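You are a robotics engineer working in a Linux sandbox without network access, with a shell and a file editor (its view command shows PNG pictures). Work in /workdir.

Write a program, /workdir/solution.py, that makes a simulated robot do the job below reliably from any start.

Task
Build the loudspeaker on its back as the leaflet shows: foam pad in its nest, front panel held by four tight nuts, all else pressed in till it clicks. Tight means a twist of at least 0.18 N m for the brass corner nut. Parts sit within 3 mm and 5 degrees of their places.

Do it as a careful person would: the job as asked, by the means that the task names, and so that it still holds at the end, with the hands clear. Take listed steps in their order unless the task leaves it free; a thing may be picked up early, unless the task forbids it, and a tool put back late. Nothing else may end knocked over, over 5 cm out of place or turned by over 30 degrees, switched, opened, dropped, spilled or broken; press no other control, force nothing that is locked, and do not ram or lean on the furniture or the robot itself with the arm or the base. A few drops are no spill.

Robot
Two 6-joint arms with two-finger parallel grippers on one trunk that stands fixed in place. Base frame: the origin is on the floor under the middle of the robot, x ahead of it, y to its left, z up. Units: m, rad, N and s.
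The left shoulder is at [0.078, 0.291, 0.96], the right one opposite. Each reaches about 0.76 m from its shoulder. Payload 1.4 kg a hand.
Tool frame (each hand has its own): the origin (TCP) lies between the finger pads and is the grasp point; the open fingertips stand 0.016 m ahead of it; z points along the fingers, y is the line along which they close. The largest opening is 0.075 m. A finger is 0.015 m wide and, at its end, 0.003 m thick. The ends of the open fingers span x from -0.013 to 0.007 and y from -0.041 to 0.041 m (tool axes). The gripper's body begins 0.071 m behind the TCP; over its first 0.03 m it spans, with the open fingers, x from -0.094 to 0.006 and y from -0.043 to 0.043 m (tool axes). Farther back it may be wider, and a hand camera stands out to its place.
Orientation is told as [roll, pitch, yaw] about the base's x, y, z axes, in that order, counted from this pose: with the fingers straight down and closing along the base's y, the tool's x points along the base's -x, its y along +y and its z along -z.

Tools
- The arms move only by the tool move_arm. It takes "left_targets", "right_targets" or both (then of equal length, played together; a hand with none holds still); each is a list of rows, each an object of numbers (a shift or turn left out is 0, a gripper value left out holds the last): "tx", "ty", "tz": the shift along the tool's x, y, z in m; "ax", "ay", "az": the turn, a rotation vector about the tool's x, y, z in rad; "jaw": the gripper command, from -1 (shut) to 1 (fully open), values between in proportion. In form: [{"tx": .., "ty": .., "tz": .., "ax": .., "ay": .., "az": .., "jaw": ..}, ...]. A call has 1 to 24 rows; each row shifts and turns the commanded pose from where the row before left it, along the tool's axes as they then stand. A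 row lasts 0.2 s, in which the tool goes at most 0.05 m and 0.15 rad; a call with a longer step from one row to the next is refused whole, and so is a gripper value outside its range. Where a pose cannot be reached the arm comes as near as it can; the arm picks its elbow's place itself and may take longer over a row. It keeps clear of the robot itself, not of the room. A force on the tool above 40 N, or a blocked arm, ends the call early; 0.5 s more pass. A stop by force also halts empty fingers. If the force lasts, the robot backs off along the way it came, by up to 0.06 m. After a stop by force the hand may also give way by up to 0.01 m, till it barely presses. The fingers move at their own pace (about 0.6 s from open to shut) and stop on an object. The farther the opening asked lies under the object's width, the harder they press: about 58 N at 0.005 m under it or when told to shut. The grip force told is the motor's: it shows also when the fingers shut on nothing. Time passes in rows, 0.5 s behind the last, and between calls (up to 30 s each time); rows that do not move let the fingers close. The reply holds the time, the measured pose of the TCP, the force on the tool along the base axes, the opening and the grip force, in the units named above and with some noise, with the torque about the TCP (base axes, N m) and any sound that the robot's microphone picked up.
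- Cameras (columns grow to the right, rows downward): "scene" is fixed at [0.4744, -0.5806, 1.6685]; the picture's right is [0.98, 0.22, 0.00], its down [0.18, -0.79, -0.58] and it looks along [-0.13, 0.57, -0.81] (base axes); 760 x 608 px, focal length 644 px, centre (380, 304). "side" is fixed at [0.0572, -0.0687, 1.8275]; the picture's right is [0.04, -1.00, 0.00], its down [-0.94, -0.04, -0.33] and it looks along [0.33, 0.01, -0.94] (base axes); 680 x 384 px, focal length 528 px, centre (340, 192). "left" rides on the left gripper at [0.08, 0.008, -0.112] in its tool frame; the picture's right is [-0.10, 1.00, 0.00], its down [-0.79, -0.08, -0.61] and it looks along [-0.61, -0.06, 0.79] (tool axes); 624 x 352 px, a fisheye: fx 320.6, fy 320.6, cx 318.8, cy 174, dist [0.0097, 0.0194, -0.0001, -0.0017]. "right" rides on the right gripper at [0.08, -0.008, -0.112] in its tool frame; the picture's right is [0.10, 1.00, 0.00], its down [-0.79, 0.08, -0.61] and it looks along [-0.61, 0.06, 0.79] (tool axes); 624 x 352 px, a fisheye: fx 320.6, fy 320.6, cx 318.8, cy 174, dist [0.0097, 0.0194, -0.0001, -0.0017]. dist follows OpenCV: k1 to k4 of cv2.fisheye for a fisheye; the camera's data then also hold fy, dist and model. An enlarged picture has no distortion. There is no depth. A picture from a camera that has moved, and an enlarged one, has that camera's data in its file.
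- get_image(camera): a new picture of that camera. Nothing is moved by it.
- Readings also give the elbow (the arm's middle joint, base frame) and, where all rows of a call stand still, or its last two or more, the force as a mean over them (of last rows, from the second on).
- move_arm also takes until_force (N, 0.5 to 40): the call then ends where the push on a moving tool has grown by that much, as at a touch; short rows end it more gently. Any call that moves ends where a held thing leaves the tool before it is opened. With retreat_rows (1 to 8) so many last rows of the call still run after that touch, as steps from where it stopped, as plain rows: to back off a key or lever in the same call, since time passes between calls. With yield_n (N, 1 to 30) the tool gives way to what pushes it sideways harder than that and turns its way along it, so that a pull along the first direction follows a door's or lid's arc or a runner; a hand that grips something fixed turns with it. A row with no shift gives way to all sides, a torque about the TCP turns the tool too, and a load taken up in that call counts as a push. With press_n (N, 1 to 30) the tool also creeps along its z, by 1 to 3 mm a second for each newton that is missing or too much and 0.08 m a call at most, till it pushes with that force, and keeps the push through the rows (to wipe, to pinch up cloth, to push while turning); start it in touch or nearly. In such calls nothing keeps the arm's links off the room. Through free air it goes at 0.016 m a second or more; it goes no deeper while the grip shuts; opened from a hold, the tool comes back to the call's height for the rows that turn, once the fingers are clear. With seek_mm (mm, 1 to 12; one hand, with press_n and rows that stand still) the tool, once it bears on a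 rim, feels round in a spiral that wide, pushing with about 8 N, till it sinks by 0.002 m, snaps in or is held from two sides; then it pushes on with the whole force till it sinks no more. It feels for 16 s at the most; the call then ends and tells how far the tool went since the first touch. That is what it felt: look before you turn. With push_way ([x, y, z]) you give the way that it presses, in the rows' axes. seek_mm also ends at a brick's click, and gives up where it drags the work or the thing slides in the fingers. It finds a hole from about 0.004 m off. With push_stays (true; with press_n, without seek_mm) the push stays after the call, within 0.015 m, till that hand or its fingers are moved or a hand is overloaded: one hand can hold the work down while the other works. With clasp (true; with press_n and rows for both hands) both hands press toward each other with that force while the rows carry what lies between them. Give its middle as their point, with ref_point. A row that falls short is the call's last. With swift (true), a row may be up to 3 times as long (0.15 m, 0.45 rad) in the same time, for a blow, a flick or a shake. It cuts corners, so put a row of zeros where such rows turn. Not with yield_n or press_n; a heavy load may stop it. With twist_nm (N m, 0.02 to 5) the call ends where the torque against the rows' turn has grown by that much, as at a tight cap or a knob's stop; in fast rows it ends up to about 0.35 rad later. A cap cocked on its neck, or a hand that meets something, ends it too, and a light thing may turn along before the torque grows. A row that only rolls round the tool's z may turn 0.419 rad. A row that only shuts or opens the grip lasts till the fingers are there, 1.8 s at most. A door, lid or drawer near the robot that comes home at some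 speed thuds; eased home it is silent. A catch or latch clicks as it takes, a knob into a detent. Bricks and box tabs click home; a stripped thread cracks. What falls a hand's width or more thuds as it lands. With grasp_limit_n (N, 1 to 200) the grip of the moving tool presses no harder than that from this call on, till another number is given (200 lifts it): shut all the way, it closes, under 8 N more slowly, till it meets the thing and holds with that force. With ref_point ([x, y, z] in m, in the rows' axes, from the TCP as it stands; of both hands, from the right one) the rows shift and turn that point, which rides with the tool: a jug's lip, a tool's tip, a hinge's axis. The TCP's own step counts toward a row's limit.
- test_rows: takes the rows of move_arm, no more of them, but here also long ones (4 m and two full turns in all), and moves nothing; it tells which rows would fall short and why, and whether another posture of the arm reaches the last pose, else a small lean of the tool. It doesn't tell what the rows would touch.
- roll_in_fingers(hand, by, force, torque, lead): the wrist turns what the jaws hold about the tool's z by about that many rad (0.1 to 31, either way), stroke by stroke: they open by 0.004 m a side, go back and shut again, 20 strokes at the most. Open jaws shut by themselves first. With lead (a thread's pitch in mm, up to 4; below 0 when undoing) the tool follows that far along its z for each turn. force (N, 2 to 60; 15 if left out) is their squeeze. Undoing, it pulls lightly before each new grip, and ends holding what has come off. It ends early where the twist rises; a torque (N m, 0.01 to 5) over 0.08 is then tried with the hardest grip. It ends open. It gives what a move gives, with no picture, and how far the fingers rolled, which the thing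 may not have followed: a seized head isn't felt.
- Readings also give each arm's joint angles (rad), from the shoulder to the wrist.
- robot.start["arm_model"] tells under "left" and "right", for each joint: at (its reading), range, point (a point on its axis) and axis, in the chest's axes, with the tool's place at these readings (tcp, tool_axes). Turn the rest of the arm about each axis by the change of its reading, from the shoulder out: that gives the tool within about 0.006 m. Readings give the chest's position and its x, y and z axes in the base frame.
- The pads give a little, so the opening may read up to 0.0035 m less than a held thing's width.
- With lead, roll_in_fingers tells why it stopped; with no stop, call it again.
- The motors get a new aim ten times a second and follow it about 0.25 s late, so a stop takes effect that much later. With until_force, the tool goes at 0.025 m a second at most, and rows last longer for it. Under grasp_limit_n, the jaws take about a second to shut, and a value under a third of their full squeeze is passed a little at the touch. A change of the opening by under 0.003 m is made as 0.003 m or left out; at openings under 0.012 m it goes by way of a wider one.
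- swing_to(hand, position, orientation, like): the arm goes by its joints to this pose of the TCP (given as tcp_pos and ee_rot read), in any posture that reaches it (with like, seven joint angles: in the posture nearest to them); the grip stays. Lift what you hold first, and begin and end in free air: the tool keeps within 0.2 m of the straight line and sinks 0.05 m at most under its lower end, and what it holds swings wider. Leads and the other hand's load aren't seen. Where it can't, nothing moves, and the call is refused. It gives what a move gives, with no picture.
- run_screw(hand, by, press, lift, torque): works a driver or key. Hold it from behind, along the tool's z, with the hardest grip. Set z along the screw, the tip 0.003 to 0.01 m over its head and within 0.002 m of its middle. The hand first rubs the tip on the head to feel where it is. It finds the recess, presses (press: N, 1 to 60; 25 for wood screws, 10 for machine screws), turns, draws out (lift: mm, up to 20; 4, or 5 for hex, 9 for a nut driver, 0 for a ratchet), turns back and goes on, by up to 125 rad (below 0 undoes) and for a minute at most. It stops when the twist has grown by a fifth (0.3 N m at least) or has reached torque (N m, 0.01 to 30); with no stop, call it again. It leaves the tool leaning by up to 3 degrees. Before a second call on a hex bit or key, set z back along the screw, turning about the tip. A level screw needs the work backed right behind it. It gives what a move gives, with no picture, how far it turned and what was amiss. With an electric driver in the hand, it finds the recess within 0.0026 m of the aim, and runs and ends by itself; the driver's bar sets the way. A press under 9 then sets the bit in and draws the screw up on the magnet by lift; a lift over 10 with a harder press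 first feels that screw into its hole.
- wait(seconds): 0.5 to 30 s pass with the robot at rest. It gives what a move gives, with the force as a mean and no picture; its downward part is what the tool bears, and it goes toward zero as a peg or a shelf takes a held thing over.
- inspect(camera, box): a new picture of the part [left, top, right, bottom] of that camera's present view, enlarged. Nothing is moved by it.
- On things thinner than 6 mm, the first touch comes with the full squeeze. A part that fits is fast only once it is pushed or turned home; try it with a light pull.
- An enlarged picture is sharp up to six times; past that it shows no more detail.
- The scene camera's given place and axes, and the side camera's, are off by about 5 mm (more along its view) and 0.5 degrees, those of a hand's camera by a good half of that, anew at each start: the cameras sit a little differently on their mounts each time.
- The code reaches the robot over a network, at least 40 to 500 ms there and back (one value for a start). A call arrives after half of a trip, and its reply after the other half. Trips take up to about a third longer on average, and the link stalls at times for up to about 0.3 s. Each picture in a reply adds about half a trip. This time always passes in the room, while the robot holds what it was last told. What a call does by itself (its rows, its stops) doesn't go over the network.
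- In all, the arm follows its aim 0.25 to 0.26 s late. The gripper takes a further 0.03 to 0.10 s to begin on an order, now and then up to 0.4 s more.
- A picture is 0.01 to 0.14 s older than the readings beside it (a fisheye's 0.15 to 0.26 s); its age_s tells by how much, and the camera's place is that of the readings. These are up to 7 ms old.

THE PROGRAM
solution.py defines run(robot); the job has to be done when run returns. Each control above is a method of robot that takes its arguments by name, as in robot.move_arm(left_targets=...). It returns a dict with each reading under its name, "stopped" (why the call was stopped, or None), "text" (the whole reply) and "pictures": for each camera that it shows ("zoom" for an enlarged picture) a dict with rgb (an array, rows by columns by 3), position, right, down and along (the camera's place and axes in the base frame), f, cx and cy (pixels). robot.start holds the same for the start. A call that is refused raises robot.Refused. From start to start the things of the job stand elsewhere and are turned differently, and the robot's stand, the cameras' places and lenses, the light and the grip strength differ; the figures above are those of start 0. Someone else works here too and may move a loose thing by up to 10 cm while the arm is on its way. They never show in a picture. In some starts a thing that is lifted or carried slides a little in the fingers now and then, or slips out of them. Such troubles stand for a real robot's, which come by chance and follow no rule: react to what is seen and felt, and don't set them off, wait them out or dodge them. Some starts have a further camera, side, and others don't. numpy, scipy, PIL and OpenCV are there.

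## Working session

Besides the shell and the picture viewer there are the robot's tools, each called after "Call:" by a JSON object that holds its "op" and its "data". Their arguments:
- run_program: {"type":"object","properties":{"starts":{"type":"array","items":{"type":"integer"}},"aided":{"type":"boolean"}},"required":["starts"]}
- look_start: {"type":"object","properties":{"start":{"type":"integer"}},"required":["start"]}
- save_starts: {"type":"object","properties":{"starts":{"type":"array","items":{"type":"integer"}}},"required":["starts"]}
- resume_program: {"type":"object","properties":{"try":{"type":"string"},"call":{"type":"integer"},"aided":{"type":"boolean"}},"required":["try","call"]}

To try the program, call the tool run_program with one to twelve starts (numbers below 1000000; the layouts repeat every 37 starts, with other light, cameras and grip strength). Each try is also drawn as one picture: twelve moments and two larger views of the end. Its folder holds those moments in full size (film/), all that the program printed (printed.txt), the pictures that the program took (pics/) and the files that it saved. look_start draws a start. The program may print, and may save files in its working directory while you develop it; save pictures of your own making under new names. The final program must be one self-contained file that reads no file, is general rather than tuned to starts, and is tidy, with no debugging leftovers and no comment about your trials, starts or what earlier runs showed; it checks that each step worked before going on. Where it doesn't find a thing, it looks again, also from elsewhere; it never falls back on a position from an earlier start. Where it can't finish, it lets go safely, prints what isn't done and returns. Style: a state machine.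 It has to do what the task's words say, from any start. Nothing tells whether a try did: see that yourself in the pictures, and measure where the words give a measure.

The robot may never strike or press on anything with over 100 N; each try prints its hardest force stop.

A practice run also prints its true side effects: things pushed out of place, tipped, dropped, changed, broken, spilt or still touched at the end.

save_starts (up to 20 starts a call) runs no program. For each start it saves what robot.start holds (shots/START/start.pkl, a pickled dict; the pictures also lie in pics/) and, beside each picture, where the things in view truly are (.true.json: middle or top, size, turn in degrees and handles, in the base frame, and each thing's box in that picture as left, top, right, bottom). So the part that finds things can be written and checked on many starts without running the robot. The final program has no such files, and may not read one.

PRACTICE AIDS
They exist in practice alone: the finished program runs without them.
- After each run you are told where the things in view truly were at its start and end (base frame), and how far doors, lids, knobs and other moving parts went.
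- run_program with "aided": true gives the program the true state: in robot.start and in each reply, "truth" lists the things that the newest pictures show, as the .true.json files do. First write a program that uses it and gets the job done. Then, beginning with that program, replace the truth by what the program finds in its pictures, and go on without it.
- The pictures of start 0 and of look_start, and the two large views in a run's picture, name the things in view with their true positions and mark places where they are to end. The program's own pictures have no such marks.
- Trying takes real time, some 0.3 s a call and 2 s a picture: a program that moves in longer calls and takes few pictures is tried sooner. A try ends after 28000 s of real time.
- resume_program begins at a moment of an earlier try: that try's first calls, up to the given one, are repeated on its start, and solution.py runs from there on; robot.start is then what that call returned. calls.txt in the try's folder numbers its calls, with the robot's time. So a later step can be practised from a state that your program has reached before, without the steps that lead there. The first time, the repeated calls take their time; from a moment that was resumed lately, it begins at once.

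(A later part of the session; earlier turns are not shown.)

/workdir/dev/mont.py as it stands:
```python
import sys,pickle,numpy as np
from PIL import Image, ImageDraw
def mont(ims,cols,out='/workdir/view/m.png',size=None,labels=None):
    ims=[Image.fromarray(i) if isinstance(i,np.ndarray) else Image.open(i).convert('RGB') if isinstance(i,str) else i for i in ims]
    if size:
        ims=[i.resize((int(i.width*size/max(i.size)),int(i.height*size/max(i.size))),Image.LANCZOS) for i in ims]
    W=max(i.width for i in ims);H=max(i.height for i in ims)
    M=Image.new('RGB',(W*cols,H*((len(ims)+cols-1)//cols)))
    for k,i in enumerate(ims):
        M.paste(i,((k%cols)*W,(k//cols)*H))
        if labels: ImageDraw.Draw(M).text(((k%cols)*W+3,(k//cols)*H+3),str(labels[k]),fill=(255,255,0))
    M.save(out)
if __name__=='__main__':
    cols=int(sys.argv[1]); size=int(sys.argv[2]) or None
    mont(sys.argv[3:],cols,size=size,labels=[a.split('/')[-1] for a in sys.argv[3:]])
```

```bash
cd /workdir && ls -la . dev src runs view | head -120 && cat src/10_math.py
```

```text
.:
total 48
drwxr-xr-x  9 agent agent 4096 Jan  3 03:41 .
drwxr-xr-x 22 root  root  4096 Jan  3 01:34 ..
drwxr-xr-x  3 agent agent 4096 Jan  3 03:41 dev
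drwxr-xr-x  2 agent agent 4096 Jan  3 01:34 pics
drwxr-xr-x 12 agent agent 4096 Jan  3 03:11 runs
drwxr-xr-x 22 agent agent 4096 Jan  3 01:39 shots
-rw-r--r--  1 agent agent 2408 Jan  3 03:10 solution.py
drwxr-xr-x  2 agent agent 4096 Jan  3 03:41 src
drwxr-xr-x  3 agent agent 4096 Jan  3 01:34 start0
-rw-r--r--  1 agent agent 1171 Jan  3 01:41 tools_sum.py
drwxr-xr-x  2 agent agent 4096 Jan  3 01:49 view

dev:
total 140
drwxr-xr-x 3 agent agent  4096 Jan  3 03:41 .
drwxr-xr-x 9 agent agent  4096 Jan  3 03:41 ..
drwxr-xr-x 2 agent agent  4096 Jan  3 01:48 __pycache__
-rw-r--r-- 1 agent agent  2023 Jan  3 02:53 ba.py
-rw-r--r-- 1 agent agent  3833 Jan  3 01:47 base.py
-rw-r--r-- 1 agent agent  2324 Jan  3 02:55 cal1.py
-rw-r--r-- 1 agent agent  2291 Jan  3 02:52 geo1.py
-rw-r--r-- 1 agent agent  2655 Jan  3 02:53 geo2.py
-rw-r--r-- 1 agent agent   216 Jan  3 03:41 lib.py
-rw-r--r-- 1 agent agent   874 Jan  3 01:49 mont.py
-rw-r--r-- 1 agent agent 72085 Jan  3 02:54 poses.pkl
-rw-r--r-- 1 agent agent  1339 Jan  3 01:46 reach.py
-rw-r--r-- 1 agent agent   367 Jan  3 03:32 stiff.py
-rw-r--r-- 1 agent agent   872 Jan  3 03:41 t1.py
-rw-r--r-- 1 agent agent 10840 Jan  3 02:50 vis.py
-rw-r--r-- 1 agent agent   948 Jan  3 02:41 vis0.py

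runs:
total 48
drwxr-xr-x 12 agent agent 4096 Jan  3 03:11 .
drwxr-xr-x  9 agent agent 4096 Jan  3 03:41 ..
drwxr-xr-x  4 agent agent 4096 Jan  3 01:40 002_start0
drwxr-xr-x  4 agent agent 4096 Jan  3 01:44 003_start0
drwxr-xr-x  4 agent agent 4096 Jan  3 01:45 004_start0
drwxr-xr-x  4 agent agent 4096 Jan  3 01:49 005_start0
drwxr-xr-x  4 agent agent 4096 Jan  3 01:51 006_start0
drwxr-xr-x  4 agent agent 4096 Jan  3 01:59 007_start0
drwxr-xr-x  4 agent agent 4096 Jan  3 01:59 007_start3
drwxr-xr-x  4 agent agent 4096 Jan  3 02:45 008_start3
drwxr-xr-x  4 agent agent 4096 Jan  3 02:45 008_start5
drwxr-xr-x  4 agent agent 4096 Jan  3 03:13 009_start0

src:
total 20
drwxr-xr-x 2 agent agent 4096 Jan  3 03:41 .
drwxr-xr-x 9 agent agent 4096 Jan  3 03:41 ..
-rw-r--r-- 1 agent agent 2710 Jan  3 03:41 10_math.py
-rw-r--r-- 1 agent agent 6815 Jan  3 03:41 40_arm.py

view:
total 5280
drwxr-xr-x 2 agent agent    4096 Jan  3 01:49 .
drwxr-xr-x 9 agent agent    4096 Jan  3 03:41 ..
-rw-r--r-- 1 agent agent  159651 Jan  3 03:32 a.png
-rw-r--r-- 1 agent agent 1315026 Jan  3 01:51 b.png
-rw-r--r-- 1 agent agent 3917681 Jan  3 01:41 m.png
"""Builds the loudspeaker of the leaflet with two arms and their hand cameras."""
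import cv2
import numpy as np
from scipy.ndimage import gaussian_filter1d, maximum_filter, maximum_filter1d
from scipy.spatial.transform import Rotation

MM = 1e-3
DEG = np.pi / 180
X, Y, Z = np.eye(3)
FINGERS_DOWN = np.diag([-1.0, 1.0, -1.0])
RNG = np.random.default_rng(0)


class Trouble(Exception):
    """A step did not work as it should; the state machine decides what follows."""


# ---------------------------------------------------------------- poses

def turn(vector):
    """Rotation matrices of one or many rotation vectors."""
    vector = np.asarray(vector, float)
    if vector.ndim == 1:
        return cv2.Rodrigues(vector)[0]
    return Rotation.from_rotvec(vector).as_matrix()


def rotvec(R):
    return Rotation.from_matrix(R).as_rotvec()


def pose(R=None, p=(0, 0, 0)):
    R = np.eye(3) if R is None else np.asarray(R)
    p = np.asarray(p, float)
    T = np.zeros(np.broadcast_shapes(R.shape[:-2], p.shape[:-1]) + (4, 4))
    T[..., :3, :3], T[..., :3, 3], T[..., 3, 3] = R, p, 1
    return T


def shift(*p):
    return pose(None, p[0] if len(p) == 1 else p)


def spin(angle):
    return pose(turn(np.multiply.outer(angle, Z)))


def inv(T):
    R = np.swapaxes(T[..., :3, :3], -1, -2)
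    return pose(R, -(R @ T[..., :3, 3:])[..., 0])


def moved(T, points):
    return np.asarray(points) @ T[:3, :3].T + T[:3, 3]


def unit(v):
    v = np.asarray(v, float)
    return v / np.maximum(np.linalg.norm(v, axis=-1, keepdims=True), 1e-12)


def wrap(angle):
    return (angle + np.pi) % (2 * np.pi) - np.pi


def yaw_of(T):
    return np.arctan2(T[1, 0], T[0, 0])


def tilt_of(T):
    return np.arccos(np.clip(T[2, 2], -1, 1))


def swing(a, b):
    """The shortest rotation that takes direction a to direction b."""
    axis = np.cross(a, b)
    return turn(unit(axis) * np.arctan2(np.linalg.norm(axis), np.dot(a, b)))


def blend(A, B, parts):
    """Poses from A to B: straight in place, evenly turned."""
    parts = np.asarray(parts, float)[:, None]
    w = rotvec(A[:3, :3].T @ B[:3, :3])
    return pose(A[:3, :3] @ turn(parts * w), A[:3, 3] + parts * (B[:3, 3] - A[:3, 3]))


def gap(A, B):
    """Shift and rotation vector, in the outer frame, that take pose A to pose B."""
    return np.r_[B[:3, 3] - A[:3, 3], rotvec(B[:3, :3] @ A[:3, :3].T)]


def leaning(heading, lean, bank=0.0):
    """Tool axes with the fingers leaning by `lean` from straight down towards `heading`."""
    heading, lean, bank = np.broadcast_arrays(heading, lean, bank)
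    return (turn(np.multiply.outer(heading, Z)) @ turn(np.multiply.outer(-lean, Y))
            @ turn(np.multiply.outer(bank, X)) @ FINGERS_DOWN)
```

```bash
cd /workdir && cat src/40_arm.py && cat dev/lib.py && cat dev/base.py
```

```text
# ---------------------------------------------------------------- one arm

JOINTS = [0, 1, 3, 4, 5, 6]
SQUARE = np.array([0, 0, np.pi / 2, 0, np.pi / 2, 0])
STIFFNESS = np.array([80.0, 80, 80, 10, 10, 10])
LINK_MASS = np.array([1.3, 0.9, 0.45, 0.4, 0.7])
MAX_OPENING = 0.075
# Calibration: joint zeros, sag, backlash, shift and tilt of the base, shift and tilt of the hand.
CAL_SPREAD = np.r_[[.02, .02, .02, .04, .05, .06], [1e-6, 1e-3, 3e-3, 6e-3, 8e-3, 1e-6], [1e-6] * 3, .012, 1e-6, 1e-6,
                   [7e-4] * 6, [.012] * 3, [.015] * 2, [.004] * 3, [.004] * 2]
CAL_USUAL = np.r_[[0] * 6, [0, 1e-3, 2e-3, 5e-3, 5e-3, 0], [0] * 3, .008, 0, 0,
                  [-2.2e-3, -1.3e-3, -2e-4, -4e-4, -1.5e-3, -1.2e-3], [0] * 10]


class Chain:
    """The kinematics of an arm as its readings tell them."""

    def __init__(self, start, side):
        model = start["arm_model"][side]
        chest = np.array(start["chest position"])
        self.range = np.array(model["range"])[JOINTS]
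        self.zero = np.array(model["at"])[JOINTS]
        self.points = np.array(model["point"])[JOINTS] + chest
        self.axes = unit(np.array(model["axis"])[JOINTS])
        u, _, vt = np.linalg.svd(np.array(model["tool_axes"]).T)
        self.tool = pose(u @ vt, np.array(model["tcp"]) + chest)
        self.tool, self.points, self.axes = self.links(SQUARE)
        self.zero = SQUARE
        self.sense = np.sign((self.axes * [Z, Y, Y, Y, Z, X]).sum(1))
        self.base, self.shoulder, elbow, pitch = self.points[:4]
        wrist = np.r_[self.points[4, :2], self.points[5, 2]]
        self.wrist_in_tool = moved(inv(self.tool), wrist)
        self.lengths = [np.linalg.norm(d) for d in (elbow - self.shoulder, pitch - elbow, wrist - pitch)]
        self.crook = np.arctan2(*(pitch - elbow)[[0, 2]])

    def links(self, q):
        """The tool's pose, and a point on each joint's axis with that axis."""
        R, p, points, axes = np.eye(3), np.zeros(3), np.empty((6, 3)), np.empty((6, 3))
        for i in range(6):
            points[i], axes[i] = R @ self.points[i] + p, R @ self.axes[i]
            R = R @ turn(self.axes[i] * (q[i] - self.zero[i]))
            p = points[i] - R @ self.points[i]
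        return pose(R, p) @ self.tool, points, axes

    def jacobian(self, q):
        T, points, axes = self.links(q)
        return T, np.vstack([np.cross(axes, T[:3, 3] - points).T, axes.T])

    def solve(self, T):
        """Joint angles for many poses at once, and how far they stay inside the arm's limits (rad)."""
        upper, fore, neck = self.lengths
        w = T[..., :3, :3] @ self.wrist_in_tool + T[..., :3, 3] - self.base
        a1 = np.arctan2(w[..., 1], w[..., 0])
        M = turn(np.multiply.outer(-a1, Z)) @ T[..., :3, :3] @ self.tool[:3, :3].T
        pitch = np.arctan2(-M[..., 2, 0], M[..., 0, 0])
        r = np.hypot(w[..., 0], w[..., 1]) - (self.shoulder - self.base)[0] - neck * np.cos(pitch)
        h = w[..., 2] - (self.shoulder - self.base)[2] + neck * np.sin(pitch)
        c = (r * r + h * h - upper ** 2 - fore ** 2) / (2 * upper * fore)
        bend = np.arccos(np.clip(c, -1, 1))
        a2 = np.arctan2(r, h) - np.arctan2(fore * np.sin(bend), upper + fore * np.cos(bend))
        a3 = bend - self.crook
        q = SQUARE + self.sense * np.stack([a1, a2, a3, wrap(pitch - a2 - a3), np.arcsin(np.clip(M[..., 1, 0], -1, 1)),
                                            np.arctan2(-M[..., 1, 2], M[..., 1, 1])], -1)
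        room = np.minimum(q - self.range[:, 0], self.range[:, 1] - q)
        room[..., 2] = np.minimum(room[..., 2], bend - 0.3 - 3 * np.maximum(c - 1, 0))
        room[..., 4] -= 0.25
        return q, room.min(-1)

    def exact(self, T):
        q = self.solve(T)[0]
        C, J = self.jacobian(q)
        return q + np.linalg.solve(J.T @ J + 1e-6 * np.eye(6), J.T @ gap(C, T))

    def weight(self, q):
        """The torque that the arm's own weight puts on each joint."""
        T, p, axes = self.links(q)
        middles = np.array([(p[1] + p[2]) / 2, (p[2] + p[3]) / 2, p[4], p[5], moved(T, [-0.044, 0, -0.09])])
        return np.array([np.cross(LINK_MASS[max(i - 1, 0):] @ (middles[max(i - 1, 0):] - p[i]), -9.81 * Z) @ axes[i]
                         for i in range(6)])


class Calibration:
    """Where the hand truly is at given joint readings, learnt from what its camera sees."""

    def __init__(self, chain):
        self.chain, self.values, self.seen = chain, CAL_USUAL.copy(), []
        self.cov = np.diag(CAL_SPREAD ** 2)

    def terms(self, q, slack):
        load = self.chain.weight(q)
        return np.hstack([np.eye(6), np.diag(load), np.diag(np.tanh(load / 0.03)), np.diag(slack)])

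    def ends(self):
        v = self.values
        R = turn(np.r_[v[27:29], 0])
        base = pose(R, v[24:27] + self.chain.shoulder - R @ self.chain.shoulder)
        return base, pose(turn(np.r_[v[32:34], 0]), v[29:32])

    def true(self, q, slack):
        base, hand = self.ends()
        return base @ self.chain.links(q + self.terms(q, slack) @ self.values[:24])[0] @ hand

    def rough_joints(self, T):
        """Joint readings for many true poses, sag and backlash left out, with the room to the limits."""
        base, hand = self.ends()
        q, room = self.chain.solve(inv(base) @ T @ inv(hand))
        q = q - self.values[:6]
        return q, np.minimum(room, np.minimum(q - self.chain.range[:, 0], self.chain.range[:, 1] - q).min(-1))

    def joints(self, T, slack):
        base, hand = self.ends()
        true = q = self.chain.exact(inv(base) @ T @ inv(hand))
        for _ in range(2):
            q = true - self.terms(q, slack) @ self.values[:24]
        return q

    def slopes(self, q, slack):
        T, J = self.chain.jacobian(q + self.values[:6])
        lever = T[:3, 3] - self.chain.shoulder
        return np.c_[J @ self.terms(q, slack), np.eye(6)[:, :3], np.r_[np.cross(X, lever), X], np.r_[np.cross(Y, lever), Y],
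                     np.r_[T[:3, :3], np.zeros((3, 3))], np.r_[np.zeros((3, 2)), T[:3, :2]]]

    def doubt(self, q, slack):
        """Covariance of the hand's true pose."""
        A = self.slopes(q, slack)
        return A @ self.cov @ A.T + np.diag([5e-4] * 3 + [2e-3] * 3) ** 2

    def learn(self, q, slack, T, cov):
        self.seen.append((q, slack, T, np.linalg.inv(cov + np.diag([3e-4] * 3 + [1.2e-3] * 3) ** 2)))
        for rounds in range(4):
            H = np.diag(CAL_SPREAD ** -2.0)
            g = H @ (CAL_USUAL - self.values)
            for q, slack, T, W in self.seen:
                A, e = self.slopes(q, slack), gap(self.true(q, slack), T)
                W = W / (1 + (e @ W @ e / 25 if rounds else 0))
                H, g = H + A.T @ W @ A, g + A.T @ W @ e
            self.cov = np.linalg.inv(H)
            self.values = self.values + self.cov @ g
import glob,pickle,time,json,sys
for _f in sorted(glob.glob('/workdir/src/[0-8]*.py')):
    exec(compile(open(_f).read(),_f,'exec'))
np.set_printoptions(linewidth=200,suppress=True,precision=2)
from mont import mont
import numpy as np, cv2, json, pickle, time
from scipy.spatial.transform import Rotation as Rot
R0=np.diag([-1.,1.,-1.])
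def rv(v): return Rot.from_rotvec(v).as_matrix()
def lg(R): return Rot.from_matrix(R).as_rotvec()
def pose(R=None,p=(0,0,0)):
    T=np.eye(4)
    if R is not None: T[:3,:3]=R
    T[:3,3]=p
    return T
def inv(T): return pose(T[:3,:3].T,-T[:3,:3].T@T[:3,3])
def rpy(a): return Rot.from_euler('xyz',a).as_matrix()@R0
def torpy(R): return Rot.from_matrix(R@R0).as_euler('xyz')
def down(yaw=0,pitch=0,roll=0):
    return rpy(np.radians([roll,pitch,yaw]))
J=[0,1,3,4,5,6]
class Kin:
    def __init__(s,start,side):
        m=start['arm_model'][side]
        s.c=np.array(start['chest position'])
        s.q0=np.array(m['at'])[J]; s.rng=np.array(m['range'])[J]
        s.pt=np.array(m['point'])[J]+s.c
        s.ax=np.array(m['axis'])[J]; s.ax/=np.linalg.norm(s.ax,axis=1)[:,None]
        u,_,vt=np.linalg.svd(np.array(m['tool_axes']).T)
        s.T0=pose(u@vt,np.array(m['tcp'])+s.c)
    def fk(s,q,full=False):
        T=np.eye(4); P=[];A=[]
        for i in range(6):
            P.append(T[:3,:3]@s.pt[i]+T[:3,3]); A.append(T[:3,:3]@s.ax[i])
            R=cv2.Rodrigues(s.ax[i]*(q[i]-s.q0[i]))[0]
            T=T@pose(R,s.pt[i]-R@s.pt[i])
        T=T@s.T0
        return (T,np.array(P),np.array(A)) if full else T
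    def jac(s,q):
        T,P,A=s.fk(q,True)
        return T,np.vstack([np.cross(A,T[:3,3]-P).T,A.T])
    def ik(s,T,q=None):
        q=s.q0.copy() if q is None else np.array(q,float)
        for _ in range(60):
            C,Jm=s.jac(q)
            e=np.r_[T[:3,3]-C[:3,3],lg(T[:3,:3]@C[:3,:3].T)]
            if np.abs(e).max()<1e-6: break
            d=np.linalg.solve(Jm.T@Jm+1e-5*np.eye(6),Jm.T@e)
            q=np.clip(q+d*min(1,0.4/np.abs(d).max()),s.rng[:,0],s.rng[:,1])
        return q,np.linalg.norm(e[:3])+0.2*np.linalg.norm(e[3:])
class Arm:
    def __init__(s,robot,side):
        s.r=robot;s.side=side;s.k=Kin(robot.start,side);s.take(robot.start);s.cmd=s.T.copy();s.log=[]
    def take(s,r):
        s.last=r
        s.T=pose(rpy(r[s.side+'_ee_rot']),r[s.side+'_tcp_pos']); s.q=np.array(r[s.side+'_joint angles'])[J]
        s.F=np.array(r[s.side+'_force']); s.w=r[s.side+'_gripper_width']
        return r
    def swing(s,T):
        r=s.take(s.r.swing_to(hand=s.side,position=[float(x) for x in T[:3,3]],orientation=[float(x) for x in torpy(T[:3,:3])])); s.cmd=T.copy(); return r
    def rows(s,T,step=0.04,ang=0.14,n=None):
        d=T[:3,3]-s.cmd[:3,3]; w=lg(s.cmd[:3,:3].T@T[:3,:3])
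        n=n or max(1,int(np.ceil(max(np.linalg.norm(d)/step,np.linalg.norm(w)/ang))))
        out=[]
        for i in range(n):
            R=s.cmd[:3,:3]@rv(w*i/n); t=R.T@d/n
            out.append(dict(zip(('tx','ty','tz','ax','ay','az'),map(float,np.r_[t,w/n]))))
        return out
    def go(s,T,step=0.04,ang=0.14,hold=0,jaw=None,n=None,**kw):
        rows=s.rows(T,step,ang,n)+[{} for _ in range(hold)]
        rows=[x or {'tx':0.0} for x in rows]
        if jaw is not None: rows[0]['jaw']=jaw
        for i in range(0,len(rows),24):
            r=s.take(s.r.move_arm(**{s.side+'_targets':rows[i:i+24]},**kw))
            if r['stopped']: print('STOP',r['stopped']); break
        s.cmd=T.copy()
        return r
    def jaw(s,v,**kw):
        return s.take(s.r.move_arm(**{s.side+'_targets':[{'jaw':v}]},**kw))
def shot(robot,cam,box=None):
    r=robot.get_image(camera=cam) if box is None else robot.inspect(camera=cam,box=[int(b) for b in box])
    return list(r['pictures'].values())[0]
def lean(side,p,tilt,yaw=0,az=None,roll=0):
    sh=np.array([0.06,0.3 if side=='left' else -0.3])
    if az is None: az=np.degrees(np.arctan2(p[1]-sh[1],p[0]-sh[0]))
    return pose(rv([0,0,np.radians(az)])@rv([0,-np.radians(tilt),0])@rv([np.radians(roll),0,0])@rv([0,0,np.radians(yaw)])@R0,p)
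```

```bash
cd /workdir && cat dev/vis.py && cat dev/geo2.py && cat dev/ba.py && cat dev/mont.py
```

```text
from base import *
from scipy.ndimage import gaussian_filter1d, maximum_filter1d
MM=1e-3
def moved(T,P): return np.asarray(P)@T[:3,:3].T+T[:3,3]
def unit(v):
    v=np.asarray(v,float); return v/np.maximum(np.linalg.norm(v,axis=-1,keepdims=True),1e-12)
def twist(x):
    return pose(rv(x[3:]),x[:3])
def spread(centre,shifts=(),turns=()):
    cols=[np.r_[s,0,0,0] for s in shifts]+[np.r_[np.cross(centre,w),w] for w in turns]
    return np.array(cols,float).T
class Shape:
    """Solids (for hiding) and outlines (for fitting), in mm."""
    def __init__(s):
        s.solids=[];s.lines=[];s.circles=[];s.barrels=[]
    def box(s,lo,hi,edges='top',holes=(),tag=''):
        s.solids.append(('box',np.array(lo)*MM,np.array(hi)*MM,np.array(holes).reshape(-1,3)*MM))
        if edges: s.rect(lo,hi,hi[2],tag)
        if edges=='all':
            s.rect(lo,hi,lo[2],tag+'_low')
            for x in (lo[0],hi[0]):
                for y in (lo[1],hi[1]): s.line((x,y,lo[2]),(x,y,hi[2]),tag+'_side')
        return s
    def rect(s,lo,hi,z,tag=''):
        c=[(lo[0],lo[1],z),(hi[0],lo[1],z),(hi[0],hi[1],z),(lo[0],hi[1],z)]
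        for i in range(4): s.line(c[i],c[(i+1)%4],tag)
        return s
    def line(s,a,b,tag=''):
        s.lines.append((np.array(a)*MM,np.array(b)*MM,tag)); return s
    def circle(s,x,y,z,r,tag=''):
        s.circles.append((np.array([x,y,z])*MM,r*MM,tag)); return s
    def cyl(s,x,y,r,z0,z1,bore=0,edges='tsb',tag=''):
        s.solids.append(('cyl',np.array([x,y,z0])*MM,np.array([r,r,z1])*MM,np.array([(x,y,bore)] if bore else []).reshape(-1,3)*MM))
        if 't' in edges: s.circle(x,y,z1,r,tag+'_top')
        if 'b' in edges: s.circle(x,y,z0,r,tag+'_low')
        if 's' in edges: s.barrels.append((np.array([x,y])*MM,r*MM,z0*MM,z1*MM,tag+'_side'))
        if bore and 'T' in edges: s.circle(x,y,z1,bore,tag+'_bore')
        if bore and 'B' in edges: s.circle(x,y,z0,bore,tag+'_borelow')
        return s
    def outline(s,eye,gap):
        """Points and tangents along all outlines as seen from eye (shape frame); gap: spacing per m of distance."""
        lines=list(s.lines)
        for c,r,z0,z1,tag in s.barrels:
            d=eye[:2]-c; n=np.linalg.norm(d)
            if n>r:
                for sg in (1,-1):
                    a=np.arctan2(d[1],d[0])+sg*np.arccos(r/n); p=c+r*np.array([np.cos(a),np.sin(a)])
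                    lines.append((np.r_[p,z0],np.r_[p,z1],tag))
        P,D,G=[],[],[]
        for a,b,tag in lines:
            step=gap*max(np.linalg.norm((a+b)/2-eye),0.08)
            n=int(np.clip(np.linalg.norm(b-a)/step,1,40))
            P.append(a+np.outer((np.arange(n)+.5)/n,b-a)); D.append(np.tile(unit(b-a),(n,1))); G+=[tag]*n
        for c,r,tag in s.circles:
            n=int(np.clip(2*np.pi*r/(gap*np.linalg.norm(c-eye)),10,80)); a=np.arange(n)*2*np.pi/n
            P.append(c+r*np.c_[np.cos(a),np.sin(a),0*a]); D.append(np.c_[-np.sin(a),np.cos(a),0*a]); G+=[tag]*n
        return np.vstack(P),np.vstack(D),np.array(G)
    def hides(s,eye,P,grow=-0.00025):
        d=P-eye; d=np.where(np.abs(d)<1e-9,1e-9,d); out=np.zeros(len(P),bool)
        for kind,a,b,holes in s.solids:
            if kind=='box':
                t0=(a-grow-eye)/d; t1=(b+grow-eye)/d
                near=np.minimum(t0,t1).max(1); far=np.maximum(t0,t1).min(1)
            else:
                t0=(a[2]-grow-eye[2])/d[:,2]; t1=(b[2]+grow-eye[2])/d[:,2]
                o=eye[:2]-a[:2]; A=(d[:,:2]**2).sum(1); B=d[:,:2]@o
                q=B*B-A*(o@o-(b[0]+grow)**2); root=np.sqrt(np.maximum(q,0))
                near=np.maximum(np.minimum(t0,t1),(-B-root)/A); far=np.minimum(np.maximum(t0,t1),(-B+root)/A)
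            near=np.maximum(near,0); far=np.minimum(far,1)
            hit=near<far
            for x,y,r in holes:
                hit&=~np.logical_and.reduce([np.linalg.norm(eye[:2]+t[:,None]*d[:,:2]-(x,y),axis=1)<r-grow for t in (near,far)])
            out|=hit
        return out
def hand_hulls(w):
    out=[]
    for sg in (1,-1):
        sec=[(16,-6,3.5),(-3,-20,7),(-45,-62,24),(-58,-85,30),(-72,-96,31)]
        for a,b in zip(sec,sec[1:]):
            out.append(np.array([(x,sg*(w*500+t),z) for z,x0,th in (a,b) for x in (x0,7.5) for t in (0,th)])*MM)
    out.append(np.array([(x,y,z) for x in (-96,8) for y in (-46,46) for z in (-70,-100)])*MM)
    out.append(np.array([(x,y,z) for x in (-80,-10) for y in (-36,36) for z in (-100,-125)])*MM)
    return out
class View:
    def __init__(s,p):
        s.rgb=np.asarray(p['rgb']); s.f,s.cx,s.cy=p['f'],p['cx']-.5,p['cy']-.5
        u,_,vt=np.linalg.svd(np.array([p['right'],p['down'],p['along']]).T)
        s.T=pose(u@vt,p['position']); s.h,s.w=s.rgb.shape[:2]
        s.free=np.ones((s.h,s.w),np.uint8); s._lv={}
    def proj(s,P):
        c=(np.atleast_2d(P)-s.T[:3,3])@s.T[:3,:3]
        return c[:,:2]/np.maximum(c[:,2:],1e-3)*s.f+[s.cx,s.cy]
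    def ray(s,uv):
        uv=np.atleast_2d(uv)
        return np.c_[(uv-[s.cx,s.cy])/s.f,np.ones(len(uv))]@s.T[:3,:3].T
    def onplane(s,uv,z):
        d=s.ray(uv); return s.T[:3,3]+d*((z-s.T[2,3])/d[:,2:])
    def cover(s,hulls,margin=3):
        m=np.zeros_like(s.free)
        for H in hulls:
            cv2.fillConvexPoly(m,cv2.convexHull(np.clip(s.proj(H),-9000,9000).round().astype(np.int32)),1)
        s.free&=1-cv2.dilate(m,np.ones((2*margin+1,2*margin+1),np.uint8))
    def level(s,k):
        if k not in s._lv: s._lv[k]=cv2.GaussianBlur(s.rgb.astype(np.float32),(0,0),0.8*k)
        return s._lv[k]
    def ortho(s,z,x0,x1,y0,y1,res,T=np.eye(4)):
        X,Y=np.meshgrid(np.arange(x1,x0,-res),np.arange(y1,y0,-res),indexing='ij')
        uv=s.proj(moved(T,np.c_[X.ravel(),Y.ravel(),np.full(X.size,z)])).astype(np.float32).reshape(*X.shape,2)
        return cv2.remap(s.rgb,uv[...,0],uv[...,1],cv2.INTER_CUBIC)
def samples(v,parts,blockers=(),gap=7,grow=0.002):
    eye=v.T[:3,3]; Ps,Ds,Gs=[],[],[]
    for sh,T in parts:
        P,D,G=sh.outline(moved(inv(T),eye),gap/v.f); Ps.append(moved(T,P)); Ds.append(D@T[:3,:3].T); Gs.append(G)
    P,D,G=np.vstack(Ps),np.vstack(Ds),np.concatenate(Gs)
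    c=(P-eye)@v.T[:3,:3]; uv=v.proj(P)
    ok=(c[:,2]>0.02)&(uv>3).all(1)&(uv<[v.w-4,v.h-4]).all(1)
    ok[ok]=v.free[uv[ok,1].round().astype(int),uv[ok,0].round().astype(int)]>0
    P,D,G,c,uv=P[ok],D[ok],G[ok],c[ok],uv[ok]
    ok=np.ones(len(P),bool)
    for items,g in ((parts,-0.00025),(blockers,grow)):
        for sh,T in items:
            I=inv(T); ok&=~sh.hides(moved(I,eye),moved(I,P),g)
    P,D,G,c,uv=P[ok],D[ok],G[ok],c[ok],uv[ok]
    t=unit(v.proj(P+1e-4*D)-uv); n=np.c_[-t[:,1],t[:,0]]
    g=(np.c_[n,-(n*c[:,:2]).sum(1)/c[:,2]]*v.f/c[:,2:])@v.T[:3,:3].T
    return dict(P=P,uv=uv,t=t,n=n,J=np.c_[g,np.cross(P,g)],tag=G)
def profiles(v,S,k,reach):
    """Edge strength (0..1) across each outline point, at steps of k pixels."""
    o=np.arange(-reach-1,reach+2)*k
    img=v.level(k); along=0; across=0
    base=S['uv'][:,None]+o[None,:,None]*S['n'][:,None]
    taps=[cv2.remap(img,(base+a*k*S['t'][:,None]).astype(np.float32),None,cv2.INTER_LINEAR,borderMode=cv2.BORDER_REPLICATE) for a in (-2,0,2)]
    col=sum(taps)/3
    across=np.linalg.norm(col[:,2:]-col[:,:-2],axis=2)
    along=np.linalg.norm(taps[2]-taps[0],axis=2)[:,1:-1]/2
    light=gaussian_filter1d(np.linalg.norm(col,axis=2),3,axis=1)[:,1:-1]
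    e=np.maximum(across-along,0)/(light+60)
    free=cv2.remap(v.free,base[:,1:-1].astype(np.float32),None,cv2.INTER_NEAREST)
    peak=np.zeros_like(e,bool); peak[:,1:-1]=(across[:,1:-1]>=across[:,:-2])&(across[:,1:-1]>across[:,2:])
    sub=np.zeros_like(e)
    sub[:,1:-1]=np.clip((across[:,:-2]-across[:,2:])/np.minimum(2*(across[:,:-2]-2*across[:,1:-1]+across[:,2:]),-1e-6),-.5,.5)
    E=np.where(peak&(free>0),e**2/(e**2+0.07**2),0)*(e>0.02)
    return E,sub+np.arange(-reach,reach+1),col[:,1:-1]
def settle(J,E,at,x,x0,scales,trust):
    """Soft-assigned least squares on the linearised outline; x in units of the prior's spread."""
    for sg in scales:
        r=at-(J@x)[:,None]
        p=E*np.exp(-.5*(r/sg)**2)
        tot=p.sum(1); w=tot/(tot+0.15)*trust/sg**2
        d=(p*r).sum(1)/np.maximum(tot,1e-9)
        H=J.T@(J*w[:,None])+np.eye(len(x))
        x=x+np.linalg.solve(H,J.T@(w*d)-(x+x0))
    r=at-(J@x)[:,None]
    hit=(E*np.exp(-.5*(r/1.2)**2)).max(1)
    return x,hit,H
RNG=np.random.default_rng(1)
def fit(views,parts,B,blockers=(),gap=7,search=True):
    """Moves the parts together, within the twists B (6 x k, one sigma each), till their outlines lie on the pictures' edges."""
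    M=np.eye(4); x0=np.zeros(B.shape[1]); size=None; trust=0.15
    for it in range(6):
        cur=[(sh,M@T) for sh,T in parts]
        Ss=[samples(v,cur,blockers,gap) for v in views]
        if sum(len(S['P']) for S in Ss)<12: return M,0.,None
        Js=[S['J']@B for S in Ss]
        if size is None: size=[2.5*np.percentile(np.linalg.norm(j,axis=1),75) if len(j) and search else 6 for j in Js]
        ks=[int(np.clip(np.ceil(z/24),1,6)) for z in size]
        reach=int(np.clip(max(z/k for z,k in zip(size,ks))*1.3+3,7,40))
        pr=[(profiles(v,S,k,reach),j/k) for v,S,k,j in zip(views,Ss,ks,Js) if len(j)]
        E=np.vstack([p[0][0] for p in pr]); at=np.vstack([p[0][1] for p in pr]); Jm=np.vstack([p[1] for p in pr])
        starts=[np.zeros_like(x0)]
        if it==0 and search:
            soft=gaussian_filter1d(maximum_filter1d(E,3,axis=1),1.2,axis=1); soft[:,[0,-1]]=0
            X=RNG.normal(size=(2500,len(x0)))*RNG.uniform(.4,1.3,(2500,1))
            rows=np.arange(len(E))
            for shrink in (0.25,0.1,None):
                sc=soft[rows,np.clip((X@Jm.T+reach+.5).astype(int),0,2*reach)].sum(1)*trust-.5*(X**2).sum(1)
                X=X[np.argsort(-sc)[:40]]
                if shrink: X=np.vstack([X,(X[:,None]+RNG.normal(size=(40,25,len(x0)))*shrink).reshape(-1,len(x0))])
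            for x in X:
                if len(starts)<7 and all(np.abs(Jm@(x-y)).mean()>1.5 for y in starts): starts.append(x)
        sols=[settle(Jm,E,at,x,x0,(3,2.5,2,1.5,1.2,1,1) if it<2 else (1.5,1.2,1,1,.8,.8),trust) for x in starts]
        x,hit,H=max(sols,key=lambda a:a[1].sum()*trust*2-.5*((a[0]+x0)**2).sum())
        x0=x0+x; M=twist(B@x)@M
        if it>0 and max(ks)==1 and np.abs(Jm@x).max()<0.5: break
        size=[min(z/2.5,8*k) for z,k in zip(size,ks)]
    return M,float(hit.mean()),dict(n=len(hit),x=x0,cov=B@np.linalg.inv(H)@B.T,hit=hit,tag=np.concatenate([S['tag'] for S in Ss]))
def overlay(v,parts,blockers=(),up=1,col=(255,0,255),img=None):
    if img is None:
        img=v.rgb.copy(); e=cv2.morphologyEx(v.free,cv2.MORPH_GRADIENT,np.ones((2,2),np.uint8))>0; img[e]=(0,255,255)
        img=cv2.resize(img,None,fx=up,fy=up,interpolation=cv2.INTER_CUBIC)
    for u in samples(v,parts,blockers)['uv']:
        cv2.circle(img,tuple((((u+.5)*up-.5)*16).round().astype(int).tolist()),14,col,-1,cv2.LINE_AA,4)
    return img
from ba import *
par=dict(H=84,t=10,fl=8,sx=97,sy=57,sr=3,st=104,cx=53.5,oy=15.5,orr=14.5,by=-19.5,br=8,px=22.6,py=35.6,ch=7,cw=4,wx=-36,wr=43,qx=36.5,qy=44,qr=12.5,tx=70,tr=16.5,hr=3.5,hx=97,hy=57,
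 pl=110,pw=70,cl=110,cwd=70,pz=23,pt=9,ppy=178,mx=150,my=380,gx=147,gy=377,mz=0,post=10)
def build(p):
    g=type('G',(),p); cab=Shape(); H=g.H; a,b=g.cl,g.cwd; t=g.t
    for lo,hi in (((-a,-b,0),(a,-b+t,H)),((-a,b-t,0),(a,b,H)),((-a,-b,0),(-a+t,b,H)),((a-t,-b,0),(a,b,H))): cab.box(lo,hi,None)
    cab.rect((-a,-b),(a,b),H,'rim').rect((-a+t,-b+t),(a-t,b-t),H,'inner').rect((-a,-b),(a,b),0,'foot')
    cab.circle(g.cx,g.oy,g.fl,g.orr,'orange').circle(g.cx,g.by,g.fl,g.br,'blue')
    for i in (1,-1):
        for j in (1,-1):
            cab.line((i*a,j*b,0),(i*a,j*b,H),'corner')
            cab.cyl(i*g.sx,j*g.sy,g.sr,H,g.st,edges='s',tag='stud')
            cab.box(np.minimum((i*90,j*50,0),(i*100,j*60,H)),np.maximum((i*90,j*50,0),(i*100,j*60,H)),None)
            x0=g.cx+i*g.px;x1=g.cx+i*(g.px+g.cw);y0=j*g.py;y1=j*(g.py+g.cw);z=g.fl+g.ch
            cab.line((x0,y0,z),(x0,y0-j*11,z),'clipin').line((x0,y0,z),(x0-i*11,y0,z),'clipin').line((x1,y1,z),(x1,y0-j*11,z),'clipout').line((x1,y1,z),(x0-i*11,y1,z),'clipout')
    holes=[(g.wx,0,g.wr),(g.qx,g.qy,g.qr),(g.qx,-g.qy,g.qr),(g.tx,0,g.tr)]+[(i*g.hx,j*g.hy,g.hr) for i in(1,-1) for j in (1,-1)]
    pan=Shape().box((-g.pl,g.ppy-g.pw,g.pz-g.pt),(g.pl,g.ppy+g.pw,g.pz),holes=[(x,y+g.ppy,r) for x,y,r in holes],tag='panel')
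    for k,(x,y,r) in enumerate(holes):
        pan.circle(x,y+g.ppy,g.pz,r,'hole%d'%min(k,4))
        if k<4: pan.circle(x,y+g.ppy,g.pz-g.pt,r,'holelow')
    mat=Shape().rect((-g.gx,-g.gy),(g.gx,g.gy),g.mz,'green')
    return dict(cab=cab,pan=pan,mat=mat)
if __name__=='__main__':
    items=[];meta=[]
    for run in ('008_start3','008_start5'):
        c,data=pickle.load(open(f'/workdir/runs/{run}/data.pkl','rb'))
        W=pose(None,c+[0,0,0.771]); sh=build(par)
        for d in data:
            v=View(d['pic']); v.cover([moved(d['T'],h) for h in hand_hulls(d['w'])])
            M,sc,info=fit([v],[(sh[n],W) for n in sh],spread(d['T'][:3,3],np.eye(3)*0.005,np.eye(3)*0.04))
            print('%.2f'%sc,end=' ')
            if sc>0.45:
                items.append((v,[(n,M@W) for n in sh],spread(d['T'][:3,3],np.eye(3)*0.01,np.eye(3)*0.05),())); meta.append((run,d,W))
    print()
    bundle(build,par,[k for k in par if k not in ('cl','mx','my','post')],items,its=5)
    out=[dict(run=r,side=d['side'],q=d['q'],T=d['T'],cmd=d['cmd'],cam=View(d['pic']).T,fix=W@inv(it[1][0][1])) for it,(r,d,W) in zip(items,meta)]
    pickle.dump(out,open('/workdir/dev/poses.pkl','wb'))
import sys; sys.path.insert(0,'/workdir/dev')
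from vis import *; from mont import mont
def bundle(build,par,free,items,its=4,gap=5,verbose=True,win=(3,2,1.5,1.5)):
    """items: list of (view, [(name,T)], B, blockers); build(par)->dict name->Shape. Each item has its own free twist B."""
    for it in range(its):
        sh=build(par); alt=[build({**par,k:par[k]+1e-3}) for k in free]
        H=np.eye(len(free))*0.3; g=np.zeros(len(free)); res=[]; used={}
        for item in items:
            v,pp,B,bl=item
            M,sc,info=fit([v],[(sh[n],T) for n,T in pp],B,bl,search=False)
            pp[:]=[(n,M@T) for n,T in pp]
            parts=[(sh[n],T) for n,T in pp]
            S=samples(v,parts,bl,gap)
            if len(S['P'])<10: continue
            def allp(shs):
                return np.vstack([moved(T,shs[n].outline(moved(inv(T),v.T[:3,3]),gap/v.f)[0]) for n,T in pp])
            A=allp(sh); from scipy.spatial import cKDTree
            idx=cKDTree(A).query(S['P'])[1]
            al=[allp(a) for a in alt]
            if any(len(a)!=len(A) for a in al): continue
            Jp=np.stack([((a[idx]-A[idx])*S['J'][:,:3]).sum(1)/1e-3 for a in al],1)
            E,at,_=profiles(v,S,1,8); sg=win[min(it,len(win)-1)]
            p=E*np.exp(-.5*(at/sg)**2); j=p.argmax(1); r=at[np.arange(len(j)),j]; w=p.max(1)*(p.max(1)>0.1)/(1+(r/sg)**2)
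            Jx=S['J']@B
            Hx=Jx.T@(Jx*w[:,None])+np.eye(B.shape[1])*0.2; C=Jp.T@(Jx*w[:,None]); K=C@np.linalg.inv(Hx)
            H+=Jp.T@(Jp*w[:,None])-K@C.T; g+=Jp.T@(w*r)-K@(Jx.T@(w*r))
            for t,rr,ww in zip(S['tag'],r,p.max(1)): used.setdefault(t,[]).append((rr,ww))
        d=np.linalg.solve(H,g); sd=np.sqrt(np.diag(np.linalg.inv(H)))
        for k,x in zip(free,d): par[k]+=x
    if verbose:
        print(' '.join(f'{k}={par[k]:.2f}({s:.2f})' for k,s in zip(free,sd)))
        print(' '.join(f"{t}:{len(a)}/{np.mean([x[1] for x in a]):.2f}/{np.median([abs(x[0]) for x in a if x[1]>.1] or [9]):.2f}" for t,a in used.items()))
    return par
import sys,pickle,numpy as np
from PIL import Image, ImageDraw
def mont(ims,cols,out='/workdir/view/m.png',size=None,labels=None):
    ims=[Image.fromarray(i) if isinstance(i,np.ndarray) else Image.open(i).convert('RGB') if isinstance(i,str) else i for i in ims]
    if size:
        ims=[i.resize((int(i.width*size/max(i.size)),int(i.height*size/max(i.size))),Image.LANCZOS) for i in ims]
    W=max(i.width for i in ims);H=max(i.height for i in ims)
    M=Image.new('RGB',(W*cols,H*((len(ims)+cols-1)//cols)))
    for k,i in enumerate(ims):
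        M.paste(i,((k%cols)*W,(k//cols)*H))
        if labels: ImageDraw.Draw(M).text(((k%cols)*W+3,(k//cols)*H+3),str(labels[k]),fill=(255,255,0))
    M.save(out)
if __name__=='__main__':
    cols=int(sys.argv[1]); size=int(sys.argv[2]) or None
    mont(sys.argv[3:],cols,size=size,labels=[a.split('/')[-1] for a in sys.argv[3:]])
```

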